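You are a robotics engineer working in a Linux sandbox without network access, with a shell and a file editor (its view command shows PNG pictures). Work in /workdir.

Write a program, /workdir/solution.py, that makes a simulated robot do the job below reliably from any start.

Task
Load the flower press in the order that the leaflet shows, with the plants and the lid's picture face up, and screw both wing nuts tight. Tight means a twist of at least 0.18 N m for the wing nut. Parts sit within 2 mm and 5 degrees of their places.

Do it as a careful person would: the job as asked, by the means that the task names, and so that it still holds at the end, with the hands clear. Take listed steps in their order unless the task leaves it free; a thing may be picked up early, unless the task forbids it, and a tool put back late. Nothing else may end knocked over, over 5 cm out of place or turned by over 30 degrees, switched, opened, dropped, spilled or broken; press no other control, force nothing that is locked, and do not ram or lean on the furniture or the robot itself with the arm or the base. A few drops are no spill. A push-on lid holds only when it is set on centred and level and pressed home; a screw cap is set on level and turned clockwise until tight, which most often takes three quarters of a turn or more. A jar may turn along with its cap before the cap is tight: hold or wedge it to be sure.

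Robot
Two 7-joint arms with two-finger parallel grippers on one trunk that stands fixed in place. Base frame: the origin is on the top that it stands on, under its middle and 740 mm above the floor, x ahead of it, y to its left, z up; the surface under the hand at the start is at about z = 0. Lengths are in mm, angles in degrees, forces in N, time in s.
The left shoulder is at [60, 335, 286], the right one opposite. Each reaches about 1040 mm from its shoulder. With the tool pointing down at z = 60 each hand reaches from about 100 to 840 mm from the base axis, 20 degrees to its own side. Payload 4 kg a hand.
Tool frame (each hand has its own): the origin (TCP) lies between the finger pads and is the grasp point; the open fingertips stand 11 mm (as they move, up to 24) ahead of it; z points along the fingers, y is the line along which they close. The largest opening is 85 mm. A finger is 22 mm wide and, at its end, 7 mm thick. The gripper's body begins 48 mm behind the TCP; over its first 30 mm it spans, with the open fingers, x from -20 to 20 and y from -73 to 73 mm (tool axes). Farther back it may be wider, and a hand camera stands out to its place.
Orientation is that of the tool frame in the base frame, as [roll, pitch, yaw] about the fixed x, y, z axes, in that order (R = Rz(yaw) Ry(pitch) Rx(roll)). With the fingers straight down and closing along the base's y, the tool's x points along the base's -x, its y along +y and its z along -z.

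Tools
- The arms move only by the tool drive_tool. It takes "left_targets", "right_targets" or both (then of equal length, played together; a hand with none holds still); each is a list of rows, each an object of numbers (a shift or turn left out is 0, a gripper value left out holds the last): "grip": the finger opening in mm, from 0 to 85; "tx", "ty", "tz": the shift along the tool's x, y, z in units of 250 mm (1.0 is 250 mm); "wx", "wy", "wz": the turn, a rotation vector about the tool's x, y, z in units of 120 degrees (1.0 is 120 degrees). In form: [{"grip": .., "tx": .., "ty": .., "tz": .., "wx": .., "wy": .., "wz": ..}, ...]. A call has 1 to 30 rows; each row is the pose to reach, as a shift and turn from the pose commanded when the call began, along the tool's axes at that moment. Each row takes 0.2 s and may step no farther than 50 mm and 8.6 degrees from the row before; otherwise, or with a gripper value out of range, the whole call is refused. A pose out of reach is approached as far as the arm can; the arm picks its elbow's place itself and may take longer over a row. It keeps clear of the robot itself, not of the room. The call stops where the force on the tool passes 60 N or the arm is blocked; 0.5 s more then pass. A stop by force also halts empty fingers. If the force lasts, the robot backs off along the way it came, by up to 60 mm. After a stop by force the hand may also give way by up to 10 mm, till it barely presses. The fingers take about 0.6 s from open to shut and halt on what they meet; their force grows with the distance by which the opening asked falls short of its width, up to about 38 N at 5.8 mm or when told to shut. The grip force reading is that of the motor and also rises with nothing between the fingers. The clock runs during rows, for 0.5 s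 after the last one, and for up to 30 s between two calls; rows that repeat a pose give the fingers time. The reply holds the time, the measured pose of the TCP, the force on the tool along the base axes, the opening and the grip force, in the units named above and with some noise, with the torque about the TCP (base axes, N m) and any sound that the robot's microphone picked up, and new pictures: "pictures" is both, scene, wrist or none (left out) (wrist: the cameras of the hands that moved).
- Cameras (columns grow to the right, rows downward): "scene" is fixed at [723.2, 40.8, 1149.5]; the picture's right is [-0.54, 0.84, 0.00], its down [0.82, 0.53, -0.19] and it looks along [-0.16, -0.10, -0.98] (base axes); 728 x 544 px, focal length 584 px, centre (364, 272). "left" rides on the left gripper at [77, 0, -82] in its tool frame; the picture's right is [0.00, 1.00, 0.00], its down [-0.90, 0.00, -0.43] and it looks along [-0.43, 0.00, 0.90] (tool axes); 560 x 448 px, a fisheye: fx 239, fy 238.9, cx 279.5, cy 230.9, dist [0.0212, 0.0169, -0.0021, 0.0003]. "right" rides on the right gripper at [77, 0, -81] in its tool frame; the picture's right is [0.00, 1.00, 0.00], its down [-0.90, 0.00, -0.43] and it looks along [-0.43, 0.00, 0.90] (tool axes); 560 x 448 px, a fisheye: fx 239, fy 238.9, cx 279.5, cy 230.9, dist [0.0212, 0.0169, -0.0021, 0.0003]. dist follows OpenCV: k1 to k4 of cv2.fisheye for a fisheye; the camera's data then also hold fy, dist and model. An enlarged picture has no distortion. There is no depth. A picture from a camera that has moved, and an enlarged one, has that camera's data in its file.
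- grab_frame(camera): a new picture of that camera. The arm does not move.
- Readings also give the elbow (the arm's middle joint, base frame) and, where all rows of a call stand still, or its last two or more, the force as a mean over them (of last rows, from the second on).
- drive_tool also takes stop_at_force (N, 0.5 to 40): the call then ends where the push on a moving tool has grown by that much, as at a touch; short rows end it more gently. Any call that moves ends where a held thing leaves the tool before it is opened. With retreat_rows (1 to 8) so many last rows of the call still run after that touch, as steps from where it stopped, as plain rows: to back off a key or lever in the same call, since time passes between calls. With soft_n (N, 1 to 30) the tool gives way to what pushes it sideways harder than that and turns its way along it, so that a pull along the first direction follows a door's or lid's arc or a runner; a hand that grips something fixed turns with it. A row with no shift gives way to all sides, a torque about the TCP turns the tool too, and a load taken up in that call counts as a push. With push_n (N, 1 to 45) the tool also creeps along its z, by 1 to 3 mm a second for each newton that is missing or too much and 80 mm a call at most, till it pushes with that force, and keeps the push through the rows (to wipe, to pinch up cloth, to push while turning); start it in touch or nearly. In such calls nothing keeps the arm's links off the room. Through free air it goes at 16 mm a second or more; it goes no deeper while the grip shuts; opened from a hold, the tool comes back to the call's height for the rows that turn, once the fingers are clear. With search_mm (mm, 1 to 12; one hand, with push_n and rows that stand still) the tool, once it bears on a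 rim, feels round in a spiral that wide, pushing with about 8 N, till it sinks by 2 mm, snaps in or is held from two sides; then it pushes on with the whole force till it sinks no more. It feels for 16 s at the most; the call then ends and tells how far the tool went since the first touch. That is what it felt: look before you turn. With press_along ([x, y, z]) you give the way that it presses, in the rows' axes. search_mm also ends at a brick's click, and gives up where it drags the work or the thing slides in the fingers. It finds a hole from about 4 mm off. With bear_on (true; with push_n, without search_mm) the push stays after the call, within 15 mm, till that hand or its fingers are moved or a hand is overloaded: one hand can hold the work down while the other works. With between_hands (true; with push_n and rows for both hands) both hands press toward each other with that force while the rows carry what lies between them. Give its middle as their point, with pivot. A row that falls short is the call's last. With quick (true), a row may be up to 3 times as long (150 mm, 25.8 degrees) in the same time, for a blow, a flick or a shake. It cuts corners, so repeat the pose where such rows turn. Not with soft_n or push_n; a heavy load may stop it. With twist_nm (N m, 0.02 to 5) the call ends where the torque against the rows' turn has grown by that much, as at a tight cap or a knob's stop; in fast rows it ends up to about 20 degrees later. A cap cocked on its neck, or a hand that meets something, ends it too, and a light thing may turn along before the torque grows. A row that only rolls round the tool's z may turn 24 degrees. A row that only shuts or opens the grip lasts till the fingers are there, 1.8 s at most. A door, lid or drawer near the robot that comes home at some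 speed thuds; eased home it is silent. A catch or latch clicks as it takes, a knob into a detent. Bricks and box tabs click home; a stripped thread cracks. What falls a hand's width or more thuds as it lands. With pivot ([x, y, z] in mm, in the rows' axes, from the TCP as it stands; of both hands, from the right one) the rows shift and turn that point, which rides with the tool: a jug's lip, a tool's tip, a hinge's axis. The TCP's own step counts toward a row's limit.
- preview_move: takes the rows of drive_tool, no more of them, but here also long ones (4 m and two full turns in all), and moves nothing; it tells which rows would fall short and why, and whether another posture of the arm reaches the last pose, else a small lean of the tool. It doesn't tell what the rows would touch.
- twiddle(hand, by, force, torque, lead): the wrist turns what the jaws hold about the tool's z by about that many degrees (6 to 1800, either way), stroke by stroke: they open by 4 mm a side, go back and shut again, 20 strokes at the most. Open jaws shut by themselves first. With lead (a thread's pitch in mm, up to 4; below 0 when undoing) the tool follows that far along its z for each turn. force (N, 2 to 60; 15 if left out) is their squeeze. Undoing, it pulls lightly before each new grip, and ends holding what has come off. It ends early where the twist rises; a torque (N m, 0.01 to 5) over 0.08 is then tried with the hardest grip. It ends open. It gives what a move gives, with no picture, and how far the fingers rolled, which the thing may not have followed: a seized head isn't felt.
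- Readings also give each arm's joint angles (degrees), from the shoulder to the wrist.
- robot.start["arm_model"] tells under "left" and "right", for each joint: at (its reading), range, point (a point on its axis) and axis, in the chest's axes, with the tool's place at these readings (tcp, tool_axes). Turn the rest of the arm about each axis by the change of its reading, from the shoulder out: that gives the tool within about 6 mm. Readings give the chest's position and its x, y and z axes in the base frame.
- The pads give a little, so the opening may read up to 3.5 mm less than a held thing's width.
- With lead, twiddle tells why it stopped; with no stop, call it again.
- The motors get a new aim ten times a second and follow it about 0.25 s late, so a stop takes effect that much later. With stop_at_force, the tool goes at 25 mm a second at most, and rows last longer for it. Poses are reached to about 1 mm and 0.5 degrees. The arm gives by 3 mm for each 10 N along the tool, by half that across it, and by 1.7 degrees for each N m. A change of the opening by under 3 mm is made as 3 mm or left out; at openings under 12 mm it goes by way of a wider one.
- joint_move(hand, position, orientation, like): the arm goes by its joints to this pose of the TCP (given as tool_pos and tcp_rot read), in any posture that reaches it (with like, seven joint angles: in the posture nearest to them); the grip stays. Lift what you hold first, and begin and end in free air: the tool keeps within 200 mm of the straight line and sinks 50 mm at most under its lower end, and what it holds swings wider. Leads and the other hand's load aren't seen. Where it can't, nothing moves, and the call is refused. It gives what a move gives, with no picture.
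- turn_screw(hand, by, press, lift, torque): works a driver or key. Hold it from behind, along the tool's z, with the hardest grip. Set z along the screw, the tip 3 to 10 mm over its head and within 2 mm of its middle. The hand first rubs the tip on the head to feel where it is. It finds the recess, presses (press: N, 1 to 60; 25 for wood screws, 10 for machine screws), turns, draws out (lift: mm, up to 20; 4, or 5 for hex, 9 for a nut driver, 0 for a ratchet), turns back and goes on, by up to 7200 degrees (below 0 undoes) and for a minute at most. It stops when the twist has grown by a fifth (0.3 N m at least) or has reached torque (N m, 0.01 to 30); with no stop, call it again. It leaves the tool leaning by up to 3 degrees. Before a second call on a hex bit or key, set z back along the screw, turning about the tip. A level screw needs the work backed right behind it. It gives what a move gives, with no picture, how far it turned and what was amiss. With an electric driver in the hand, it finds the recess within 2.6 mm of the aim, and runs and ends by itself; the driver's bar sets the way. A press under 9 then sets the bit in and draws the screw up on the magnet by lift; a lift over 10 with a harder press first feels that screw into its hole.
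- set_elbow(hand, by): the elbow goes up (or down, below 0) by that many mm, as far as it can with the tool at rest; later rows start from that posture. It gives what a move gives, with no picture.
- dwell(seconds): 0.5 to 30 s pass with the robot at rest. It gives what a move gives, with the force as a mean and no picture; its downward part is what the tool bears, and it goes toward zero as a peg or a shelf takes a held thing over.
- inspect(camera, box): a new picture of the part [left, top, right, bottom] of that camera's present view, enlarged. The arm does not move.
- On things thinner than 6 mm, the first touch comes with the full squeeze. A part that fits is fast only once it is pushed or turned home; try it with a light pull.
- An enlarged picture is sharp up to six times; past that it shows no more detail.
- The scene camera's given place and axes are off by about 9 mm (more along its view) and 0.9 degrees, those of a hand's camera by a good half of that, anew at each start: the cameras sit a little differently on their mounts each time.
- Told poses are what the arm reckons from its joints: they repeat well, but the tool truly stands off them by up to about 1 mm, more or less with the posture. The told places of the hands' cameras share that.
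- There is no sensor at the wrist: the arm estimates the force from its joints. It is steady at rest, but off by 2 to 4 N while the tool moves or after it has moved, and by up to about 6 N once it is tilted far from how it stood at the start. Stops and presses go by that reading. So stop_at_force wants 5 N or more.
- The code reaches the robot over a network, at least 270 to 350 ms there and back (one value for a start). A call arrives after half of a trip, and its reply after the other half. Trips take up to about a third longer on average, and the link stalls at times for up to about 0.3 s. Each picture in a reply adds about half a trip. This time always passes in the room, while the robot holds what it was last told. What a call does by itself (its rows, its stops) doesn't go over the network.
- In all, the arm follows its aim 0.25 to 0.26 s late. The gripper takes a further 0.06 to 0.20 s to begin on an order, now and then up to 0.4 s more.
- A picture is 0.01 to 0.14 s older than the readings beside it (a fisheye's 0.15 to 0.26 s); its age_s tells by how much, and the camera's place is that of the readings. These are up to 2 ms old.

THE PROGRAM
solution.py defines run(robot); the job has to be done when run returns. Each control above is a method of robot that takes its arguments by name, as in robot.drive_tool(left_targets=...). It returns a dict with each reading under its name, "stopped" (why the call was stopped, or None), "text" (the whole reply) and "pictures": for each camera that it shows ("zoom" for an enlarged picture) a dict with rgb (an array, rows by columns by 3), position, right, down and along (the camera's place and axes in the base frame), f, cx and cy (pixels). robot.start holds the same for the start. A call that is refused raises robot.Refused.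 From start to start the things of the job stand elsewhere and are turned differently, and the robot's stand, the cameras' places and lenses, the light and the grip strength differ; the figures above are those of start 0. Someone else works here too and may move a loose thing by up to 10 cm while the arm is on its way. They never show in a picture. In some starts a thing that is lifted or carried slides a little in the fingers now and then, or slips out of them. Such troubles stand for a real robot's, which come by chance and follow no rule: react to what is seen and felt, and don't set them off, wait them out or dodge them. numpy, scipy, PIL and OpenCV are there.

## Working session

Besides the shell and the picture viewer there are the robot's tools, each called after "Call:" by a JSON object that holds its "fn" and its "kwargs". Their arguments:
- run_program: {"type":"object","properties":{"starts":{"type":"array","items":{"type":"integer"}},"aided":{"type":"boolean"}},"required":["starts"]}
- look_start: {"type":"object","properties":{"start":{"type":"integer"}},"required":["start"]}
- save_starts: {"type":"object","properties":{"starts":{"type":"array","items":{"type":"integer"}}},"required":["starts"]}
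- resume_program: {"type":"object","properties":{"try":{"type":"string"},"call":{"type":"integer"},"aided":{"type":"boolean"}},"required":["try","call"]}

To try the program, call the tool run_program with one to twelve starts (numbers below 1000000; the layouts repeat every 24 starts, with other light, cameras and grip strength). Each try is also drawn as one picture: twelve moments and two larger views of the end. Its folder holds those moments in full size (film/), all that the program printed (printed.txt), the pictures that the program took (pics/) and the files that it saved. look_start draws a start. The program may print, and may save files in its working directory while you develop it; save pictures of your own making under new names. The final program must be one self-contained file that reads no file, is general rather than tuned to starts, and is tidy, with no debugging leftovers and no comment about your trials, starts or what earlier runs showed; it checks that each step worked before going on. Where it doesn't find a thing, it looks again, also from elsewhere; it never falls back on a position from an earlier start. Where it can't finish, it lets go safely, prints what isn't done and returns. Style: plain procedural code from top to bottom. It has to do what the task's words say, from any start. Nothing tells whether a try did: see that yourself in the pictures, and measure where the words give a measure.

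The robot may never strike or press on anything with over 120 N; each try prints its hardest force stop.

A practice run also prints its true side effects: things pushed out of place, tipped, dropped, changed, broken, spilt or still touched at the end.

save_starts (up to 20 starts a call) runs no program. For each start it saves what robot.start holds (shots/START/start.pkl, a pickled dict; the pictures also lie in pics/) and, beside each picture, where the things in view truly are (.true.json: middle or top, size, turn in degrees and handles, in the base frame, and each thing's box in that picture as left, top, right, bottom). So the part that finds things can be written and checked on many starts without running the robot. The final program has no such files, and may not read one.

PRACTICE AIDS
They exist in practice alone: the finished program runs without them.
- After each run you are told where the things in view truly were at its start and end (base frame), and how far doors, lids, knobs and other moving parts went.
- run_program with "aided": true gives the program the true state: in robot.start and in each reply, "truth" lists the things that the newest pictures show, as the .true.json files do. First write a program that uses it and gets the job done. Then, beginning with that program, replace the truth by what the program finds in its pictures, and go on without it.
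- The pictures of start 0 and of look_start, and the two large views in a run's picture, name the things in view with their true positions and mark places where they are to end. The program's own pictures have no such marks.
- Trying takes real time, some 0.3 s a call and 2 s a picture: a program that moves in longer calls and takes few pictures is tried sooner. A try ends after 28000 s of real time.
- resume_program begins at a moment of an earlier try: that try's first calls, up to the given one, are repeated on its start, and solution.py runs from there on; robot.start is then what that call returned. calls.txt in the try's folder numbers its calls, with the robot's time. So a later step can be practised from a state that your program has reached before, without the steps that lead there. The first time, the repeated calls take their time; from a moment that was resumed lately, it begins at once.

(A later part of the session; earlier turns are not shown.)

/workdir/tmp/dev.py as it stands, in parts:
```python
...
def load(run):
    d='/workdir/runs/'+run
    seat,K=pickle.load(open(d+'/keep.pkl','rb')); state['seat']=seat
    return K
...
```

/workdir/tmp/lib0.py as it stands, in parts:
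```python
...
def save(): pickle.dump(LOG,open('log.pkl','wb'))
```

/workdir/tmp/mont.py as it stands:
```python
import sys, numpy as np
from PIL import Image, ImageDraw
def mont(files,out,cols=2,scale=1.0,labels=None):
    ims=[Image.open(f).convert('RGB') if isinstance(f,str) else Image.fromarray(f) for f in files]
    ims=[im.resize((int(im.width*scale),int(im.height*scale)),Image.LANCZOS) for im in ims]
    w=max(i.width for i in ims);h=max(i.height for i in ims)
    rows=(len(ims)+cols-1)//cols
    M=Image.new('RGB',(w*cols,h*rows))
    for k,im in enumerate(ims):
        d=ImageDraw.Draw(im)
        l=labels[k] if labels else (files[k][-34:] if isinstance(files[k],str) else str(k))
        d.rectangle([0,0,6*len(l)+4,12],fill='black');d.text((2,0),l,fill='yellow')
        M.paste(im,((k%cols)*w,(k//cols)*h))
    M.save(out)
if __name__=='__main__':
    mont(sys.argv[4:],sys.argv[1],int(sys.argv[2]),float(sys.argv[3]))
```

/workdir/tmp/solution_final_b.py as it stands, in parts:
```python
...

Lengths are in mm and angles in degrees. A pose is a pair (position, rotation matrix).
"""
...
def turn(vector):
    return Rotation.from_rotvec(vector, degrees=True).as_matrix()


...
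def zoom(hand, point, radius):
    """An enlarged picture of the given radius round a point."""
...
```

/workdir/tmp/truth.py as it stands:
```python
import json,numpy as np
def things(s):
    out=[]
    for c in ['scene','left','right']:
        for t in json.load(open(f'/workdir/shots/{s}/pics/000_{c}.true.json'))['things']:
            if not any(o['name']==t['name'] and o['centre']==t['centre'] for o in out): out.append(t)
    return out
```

```bash
cd /workdir; cmp solution.py runs/051_start159/solution.py && echo same; head -5 runs/051_start161/calls.txt; ls runs/051_start161; for s in $(seq 159 170); do echo -n "$s: "; ls runs/051_start$s/film | tail -1; done; python3 - <<'E'
from PIL import Image
import glob
ims=[]
for s in range(159,171):
    f=sorted(glob.glob(f'runs/051_start{s}/film/*.png'))[-1]
    ims.append(Image.open(f).convert('RGB').crop((200,80,500,260)).resize((500,300),Image.LANCZOS))
M=Image.new('RGB',(1500,1200))
for i,m in enumerate(ims): M.paste(m,(500*(i%3),300*(i//3)))
M.save('tmp/m.png')
E
```

```text
same
1 2.7 s drive_tool
2 6.0 s set_elbow
3 8.6 s drive_tool
4 9.0 s grab_frame
5 12.7 s drive_tool
calls.txt
film
film.png
pics
printed.txt
solution.py
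159: 11_1341s.png
160: 11_1301s.png
161: 11_1611s.png
162: 11_1304s.png
163: 11_1343s.png
164: 11_1331s.png
165: 11_1431s.png
166: 11_1434s.png
167: 11_1480s.png
168: 11_1260s.png
169: 11_1281s.png
170: 11_1313s.png
```

View /workdir/tmp/m.png

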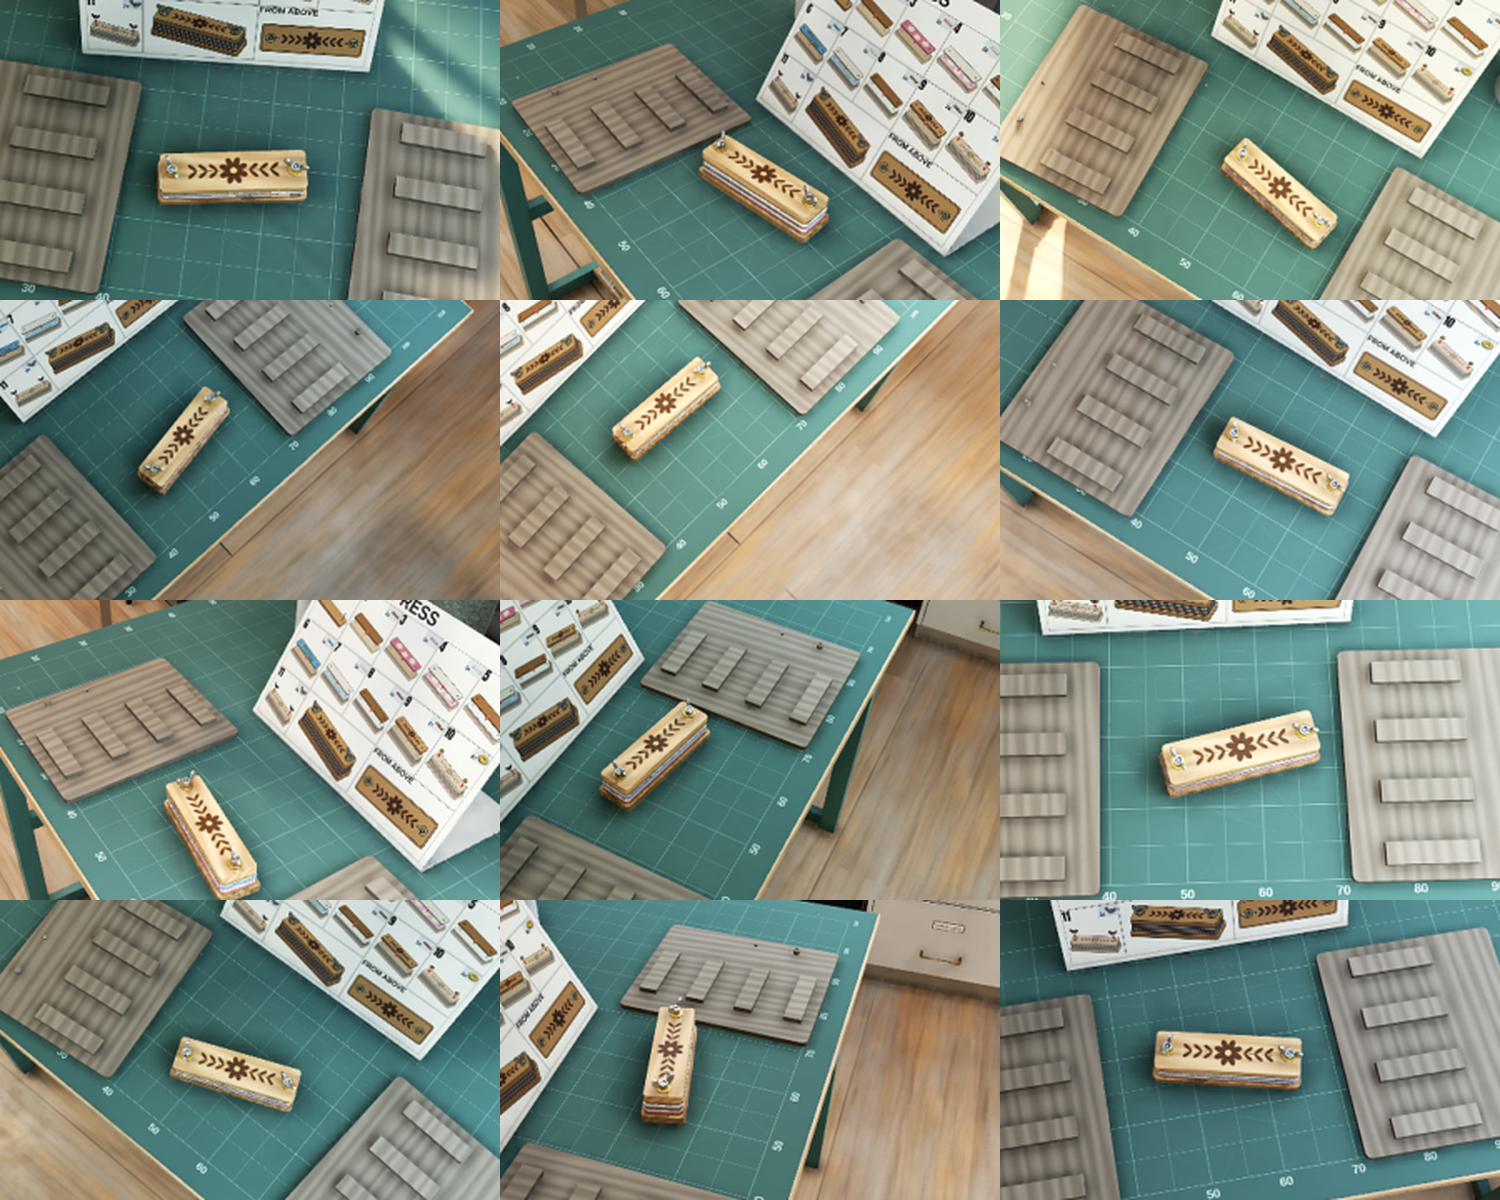

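View /workdir/runs/051_start161/film.png

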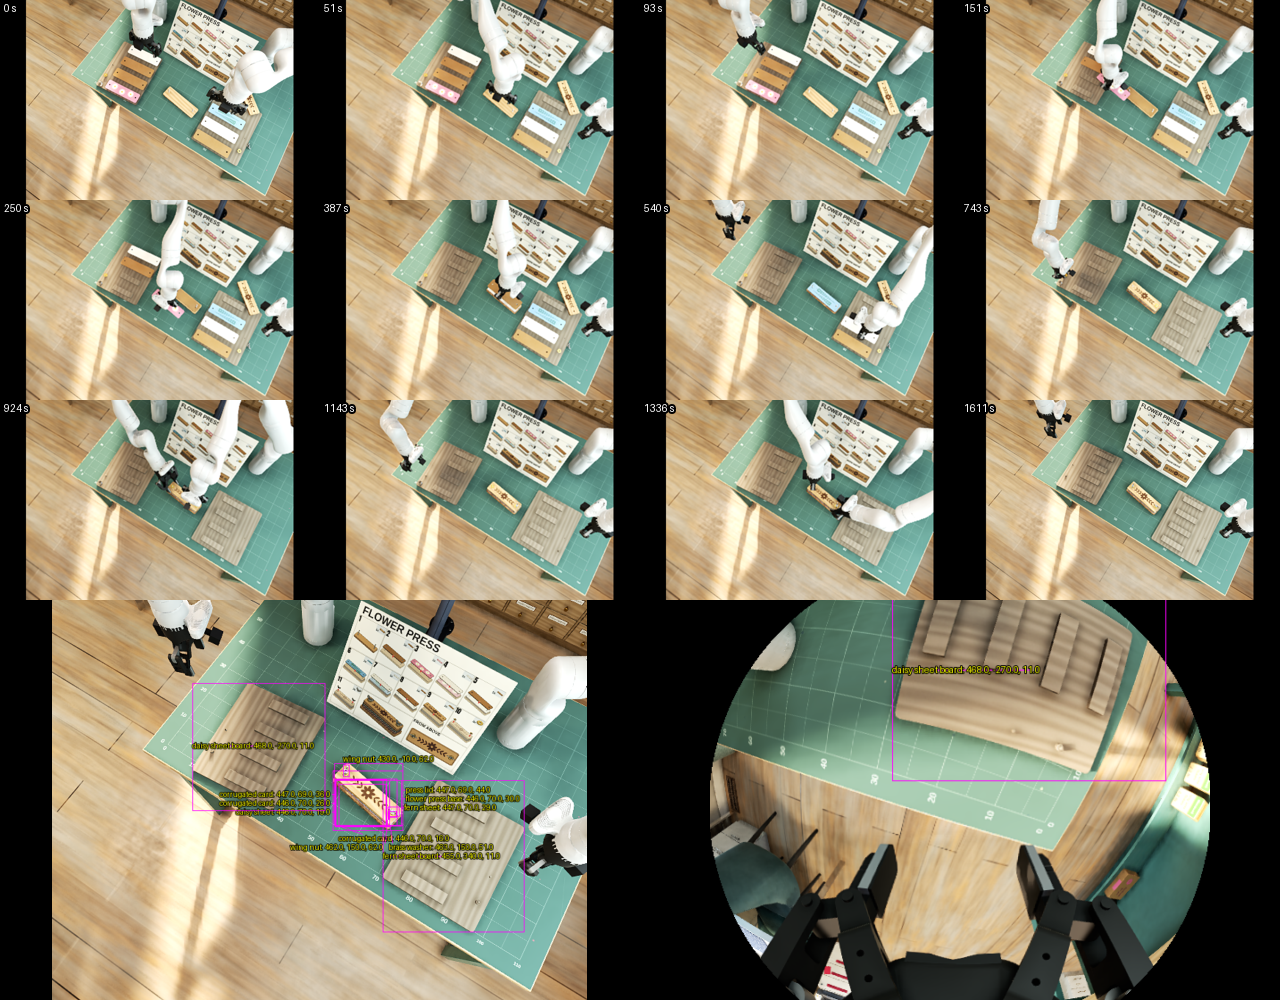

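```bash
cd /workdir; cat runs/051_start161/pics/$(ls runs/051_start161/pics | grep right.json | sed -n 10p) | head -c 700; echo; cat > tmp/t21.py <<'E'
from dev import *
P={159:(489,3,99),160:(455,-12,103),161:(446,70,79),162:(478,-51,102),163:(485,-3,88),164:(480,-8,95),165:(480,-34,84),166:(462,22,80),167:(491,21,104),168:(469,-55,115),169:(481,35,105),170:(494,1,78)}
rows=[]
for s,(x,y,a) in P.items():
    best={'d':(0,None),'f':(0,None)}
    for f in sorted(glob.glob(f'/workdir/runs/051_start{s}/pics/*_[lr]*t.png')):
        d=json.load(open(f[:-4]+'.json')); rgb=np.array(Image.open(f).convert('RGB'))
        A=np.array([d['right'],d['down'],d['along']]); 
        for k,z in (('d',21),('f',31)):
            g=np.stack(np.meshgrid(np.arange(-120,120,.7),np.arange(-45,45,.7)),-1); R=turn(a*Z)
            pts=np.array([x,y,z])+np.concatenate([g,0*g[...,:1]],-1)@R.T
            c=(pts-d['position'])@A.T
            if c[...,2].min()<20: continue
            r=np.hypot(c[...,0],c[...,1]); t=np.arctan2(r,c[...,2]); D=d['dist']; t=t*(1+D[0]*t**2+D[1]*t**4+D[2]*t**6+D[3]*t**8)
            u=(d['cx']+d['f']*t*c[...,0]/r).astype(np.float32); v=(d['cy']+d['f']*t*c[...,1]/r).astype(np.float32)
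            im=cv2.remap(rgb,u,v,cv2.INTER_LINEAR).astype(float)
            m=im[35:94,60:283]; Rr,G,B=m[...,0],m[...,1],m[...,2]
            sc=((Rr>G*1.1)&(B>G*1.02)).mean() if k=='d' else ((B>Rr*1.1)&(B>G*1.01)&(B>120)).mean()
            if sc>0.3 and (sc>0.8*best[k][0]): best[k]=(max(sc,best[k][0]),im.astype(np.uint8),os.path.basename(f))
    o=[]
    for k in 'df':
        im=best[k][1] if best[k][1] is not None else np.zeros((129,343,3),np.uint8)
        cv2.putText(im,f"{s} {best[k][2] if len(best[k])>2 else ''}",(2,12),0,.45,(255,255,0),1); o.append(im)
    rows.append(np.hstack(o))
Image.fromarray(np.hstack([np.vstack(rows[:6]),np.vstack(rows[6:])])).save('/workdir/tmp/m.png')
E
cd tmp; python3 t21.py
```

```text
{"position": [504.0, -171.9, 179.3], "right": [0.9958, 0.0837, -0.0376], "down": [0.0916, -0.8986, 0.4292], "along": [0.0021, -0.4309, -0.9024], "f": 239.0, "cx": 279.5, "cy": 230.9, "fy": 238.9, "dist": [0.0212, 0.0169, -0.0021, 0.0003], "model": "fisheye", "age_s": 0.175}
```

View /workdir/tmp/m.png

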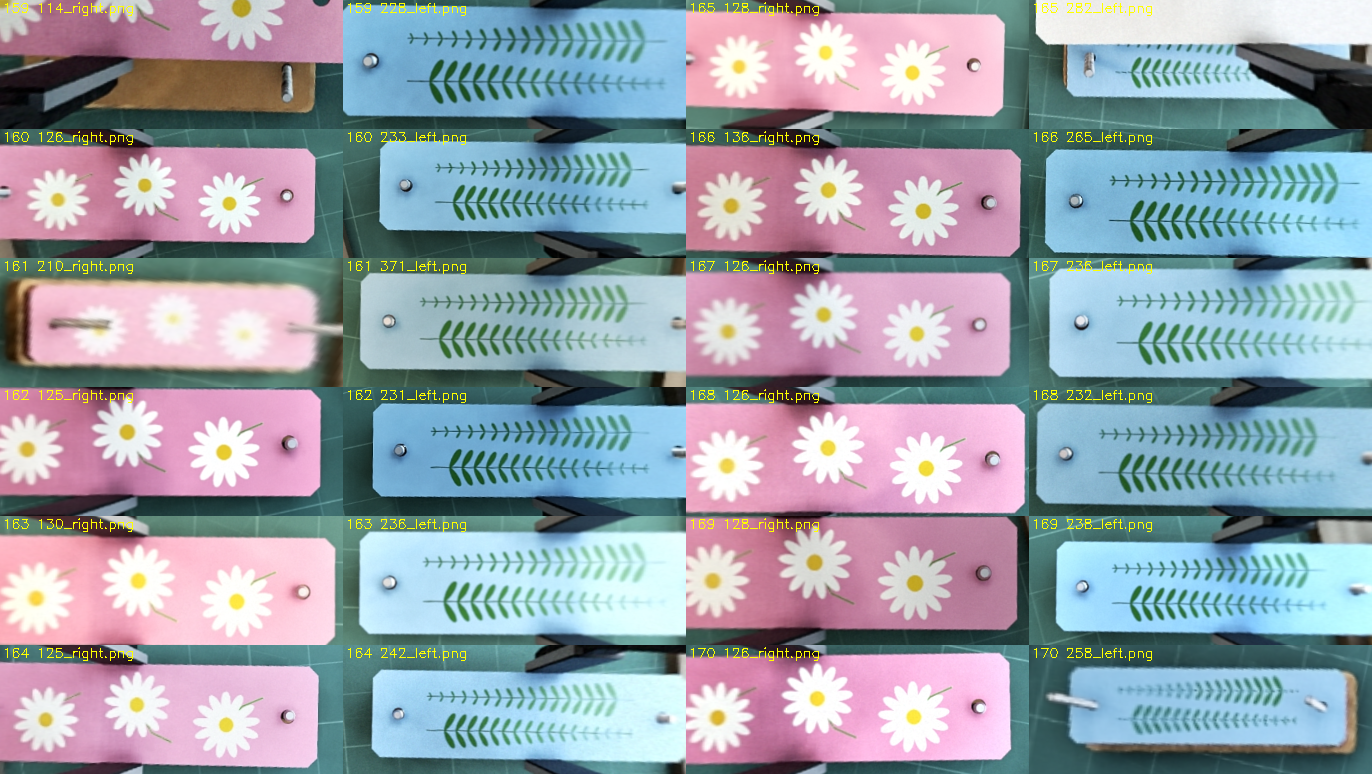

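```bash
cd /workdir; python3 - <<'E'
import json,glob,os
for s in range(159,171):
    out=[]
    for f in sorted(glob.glob(f'runs/051_start{s}/pics/*.json'),key=lambda f:int(os.path.basename(f).split('_')[0])):
        n=os.path.basename(f)[:-5]
        if 'zoom' in n or 'scene' in n or n.startswith('000'): continue
        p=json.load(open(f))['position']
        if p[2]>225: out.append(f"{n.split('_')[0]}{n.split('_')[1][0]}({p[0]:.0f},{p[1]:.0f},{p[2]:.0f})")
    print(s,len(glob.glob(f'runs/051_start{s}/pics/*zoom.json')),' '.join(out[4:]))
E
```

```text
159 160 061r(393,-319,297) 192r(393,-249,297) 194r(393,-319,297) 197l(394,318,296) 200l(394,248,297) 337l(486,381,247) 382r(486,-380,247) 419l(485,380,247) 545r(486,-381,247)
160 159 061r(393,-318,296) 198r(393,-248,297) 200r(393,-318,296) 203l(393,318,297) 206l(393,248,297) 342l(485,380,246) 382r(486,-380,247) 424l(485,379,247) 553r(483,-380,247)
161 198 062r(393,-320,297) 123r(434,80,297) 125r(433,11,297) 156r(435,52,297) 158r(435,-18,298) 210r(393,-249,295) 212r(393,-319,294) 285r(394,-249,295) 287r(393,-319,295) 291l(393,318,297) 293l(392,249,298) 312l(337,348,297) 314l(336,279,297) 470l(487,381,246) 511r(486,-380,246) 552l(488,380,246) 575l(424,207,246) 704r(485,-382,247)
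162 157 061r(393,-319,297) 193r(393,-249,297) 196r(393,-319,297) 200l(394,318,297) 202l(393,248,297) 299l(393,319,297) 301l(393,248,296) 305r(393,-249,297) 307r(393,-319,297) 310l(293,359,297) 312l(292,288,297) 344l(485,381,248) 386r(485,-380,247) 423l(486,380,247) 552r(483,-382,248)
163 165 061r(393,-317,297) 197r(394,-248,297) 199r(394,-318,297) 203l(393,318,297) 205l(393,248,297) 334l(485,381,247) 375r(487,-380,247) 417l(486,380,247) 572r(487,-380,248)
164 158 061r(393,-318,297) 202r(393,-249,298) 204r(393,-319,298) 207l(394,318,297) 209l(394,248,297) 349l(486,380,247) 387r(485,-379,248) 431l(487,380,247) 558r(484,-381,248)
165 171 061r(393,-320,297) 220r(393,-248,297) 223r(393,-318,298) 226l(393,318,297) 228l(392,248,297) 336l(392,319,297) 338l(392,249,297) 342r(393,-247,297) 344r(393,-318,298) 347l(292,359,297) 349l(292,289,297) 387l(485,380,247) 428r(485,-381,247) 472l(486,380,247) 598r(484,-380,248)
166 164 063r(393,-319,296) 204r(393,-249,296) 206r(393,-318,297) 210l(393,318,296) 212l(393,248,297) 376l(486,381,244) 420r(487,-380,247) 463l(486,381,245) 618r(485,-379,249)
167 186 061r(393,-318,297) 195r(393,-248,297) 197r(393,-318,297) 201l(394,318,297) 203l(393,248,297) 341l(486,380,247) 383r(485,-379,247) 424l(486,380,246) 545r(482,-379,249) 568r(582,-316,246)
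168 160 061r(392,-318,297) 197r(393,-249,297) 199r(393,-319,298) 204l(393,318,297) 206l(394,248,297) 329l(486,380,247) 367r(485,-381,247) 404l(485,380,246) 526r(484,-381,249)
169 157 059r(394,-318,297) 198r(393,-248,298) 201r(394,-318,297) 204l(394,318,297) 206l(393,248,296) 338l(485,380,247) 377r(486,-380,248) 414l(485,379,247) 546r(484,-380,250)
170 158 059r(393,-319,297) 198r(394,-249,298) 200r(393,-319,297) 204l(394,318,297) 206l(394,248,297) 256l(484,238,297) 258l(484,169,296) 358l(486,380,246) 397r(486,-380,247) 437l(486,381,246) 577r(485,-382,247)
```

```bash
cd /workdir; python3 - <<'E'
from PIL import Image, ImageDraw
L=[(161,'123_right'),(161,'156_right'),(161,'312_left'),(161,'575_left'),(167,'568_right'),(170,'256_left')]
M=Image.new('RGB',(1680,896))
for i,(s,n) in enumerate(L):
    m=Image.open(f'runs/051_start{s}/pics/{n}.png').convert('RGB'); ImageDraw.Draw(m).text((4,4),f'{s} {n}',fill=(255,255,0)); M.paste(m,(560*(i%3),448*(i//3)))
M.save('tmp/m.png')
E
```

```text
(no output)
```

View /workdir/tmp/m.png

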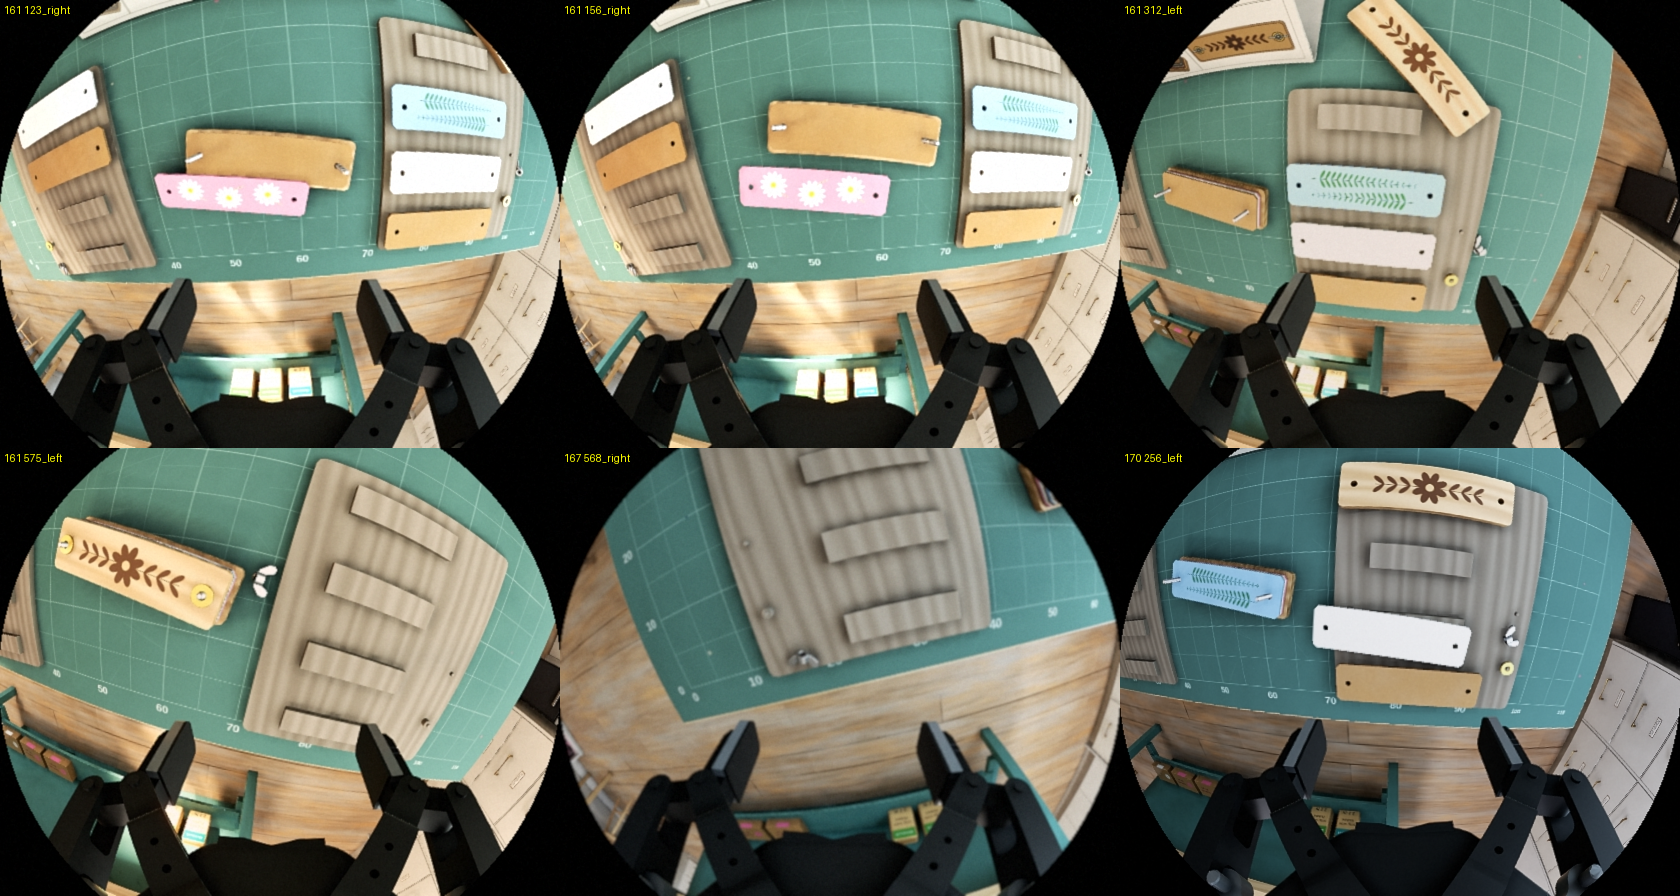

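```bash
cd /workdir; cmp solution.py runs/051_start170/solution.py && echo "solution.py is the file that was tried"; grep -nE "^\s*#" solution.py | cut -c1-150; grep -niE "trial|start [0-9]|run [0-9]|debug|truth|todo:|open\(|np\.load|pickle" solution.py; grep -n "print(" solution.py; awk 'length>120' solution.py | wc -l
```

```text
solution.py is the file that was tried
13:# The parts of the kit.
29:# The leaflet leans back toward the robot. Its foot lies within these bounds, and it rises this steeply.
32:# Shifts along and across the press and turns, tried one after another when a plate doesn't go over the bolts.
36:# Twists in N m: a turn ends at the first, and the nut counts as tight over the second (the task asks for 0.18).
39:# The hands.
49:# What the program knows while it runs.
53:# ---------------------------------------------------------------- geometry
114:# ---------------------------------------------------------------- moving
220:    # With the wrist straight or bent back, this would swing the wrist over.
265:# ---------------------------------------------------------------- pictures
493:# ---------------------------------------------------------------- finding the plates
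519:    # Sunlight washes the picture out, and only a change of its blue is left of an edge.
552:    # The print is narrower than this disc, and a shadow is wider.
564:    # In the sun little but their yellow hearts is left of the daisies.
600:            # The edge of a shadow can draw the wider search away.
635:# ---------------------------------------------------------------- calibrating
721:# ---------------------------------------------------------------- finding the press
807:# ---------------------------------------------------------------- stacking the plates
823:    # The press stands tall, so it has to leave room for the fingers' links too.
864:        # A plate that has dropped between two blocks of a board can only be taken by an end.
1232:# ---------------------------------------------------------------- finding washers and nuts
1233:# Their frames have the origin in the middle of the foot and z along the hole; a nut's x runs along its wings.
1361:    # What the slips of the pictures have in common is a shift of the part.
1389:    # Where the leaflet may stand, only places with some mat round them count.
1466:# ---------------------------------------------------------------- taking washers and nuts
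1538:        # The part has sprung out, and the fingers may have shut on a bolt or a peg instead.
1573:# ---------------------------------------------------------------- putting washers and nuts on the bolts
1611:    # Where glare hides the tip from here, the sighting from straight above stands.
1687:# ---------------------------------------------------------------- standing a nut up
1753:            # A nut that is upside down is set down aslant, so that it topples onto its side.
1798:# ---------------------------------------------------------------- screwing a nut on
1808:        # This view shows the long sides well and the ends badly, so the place along the press is kept.
1972:# ---------------------------------------------------------------- the job
2014:            print(f"The {hand} hand could not be taken away: {error}")
2023:        print("Stopped:", error)
2025:    print("Not done: " + ", ".join(todo) + "." if todo else "The press is loaded and both wing nuts are tight.")
0
```

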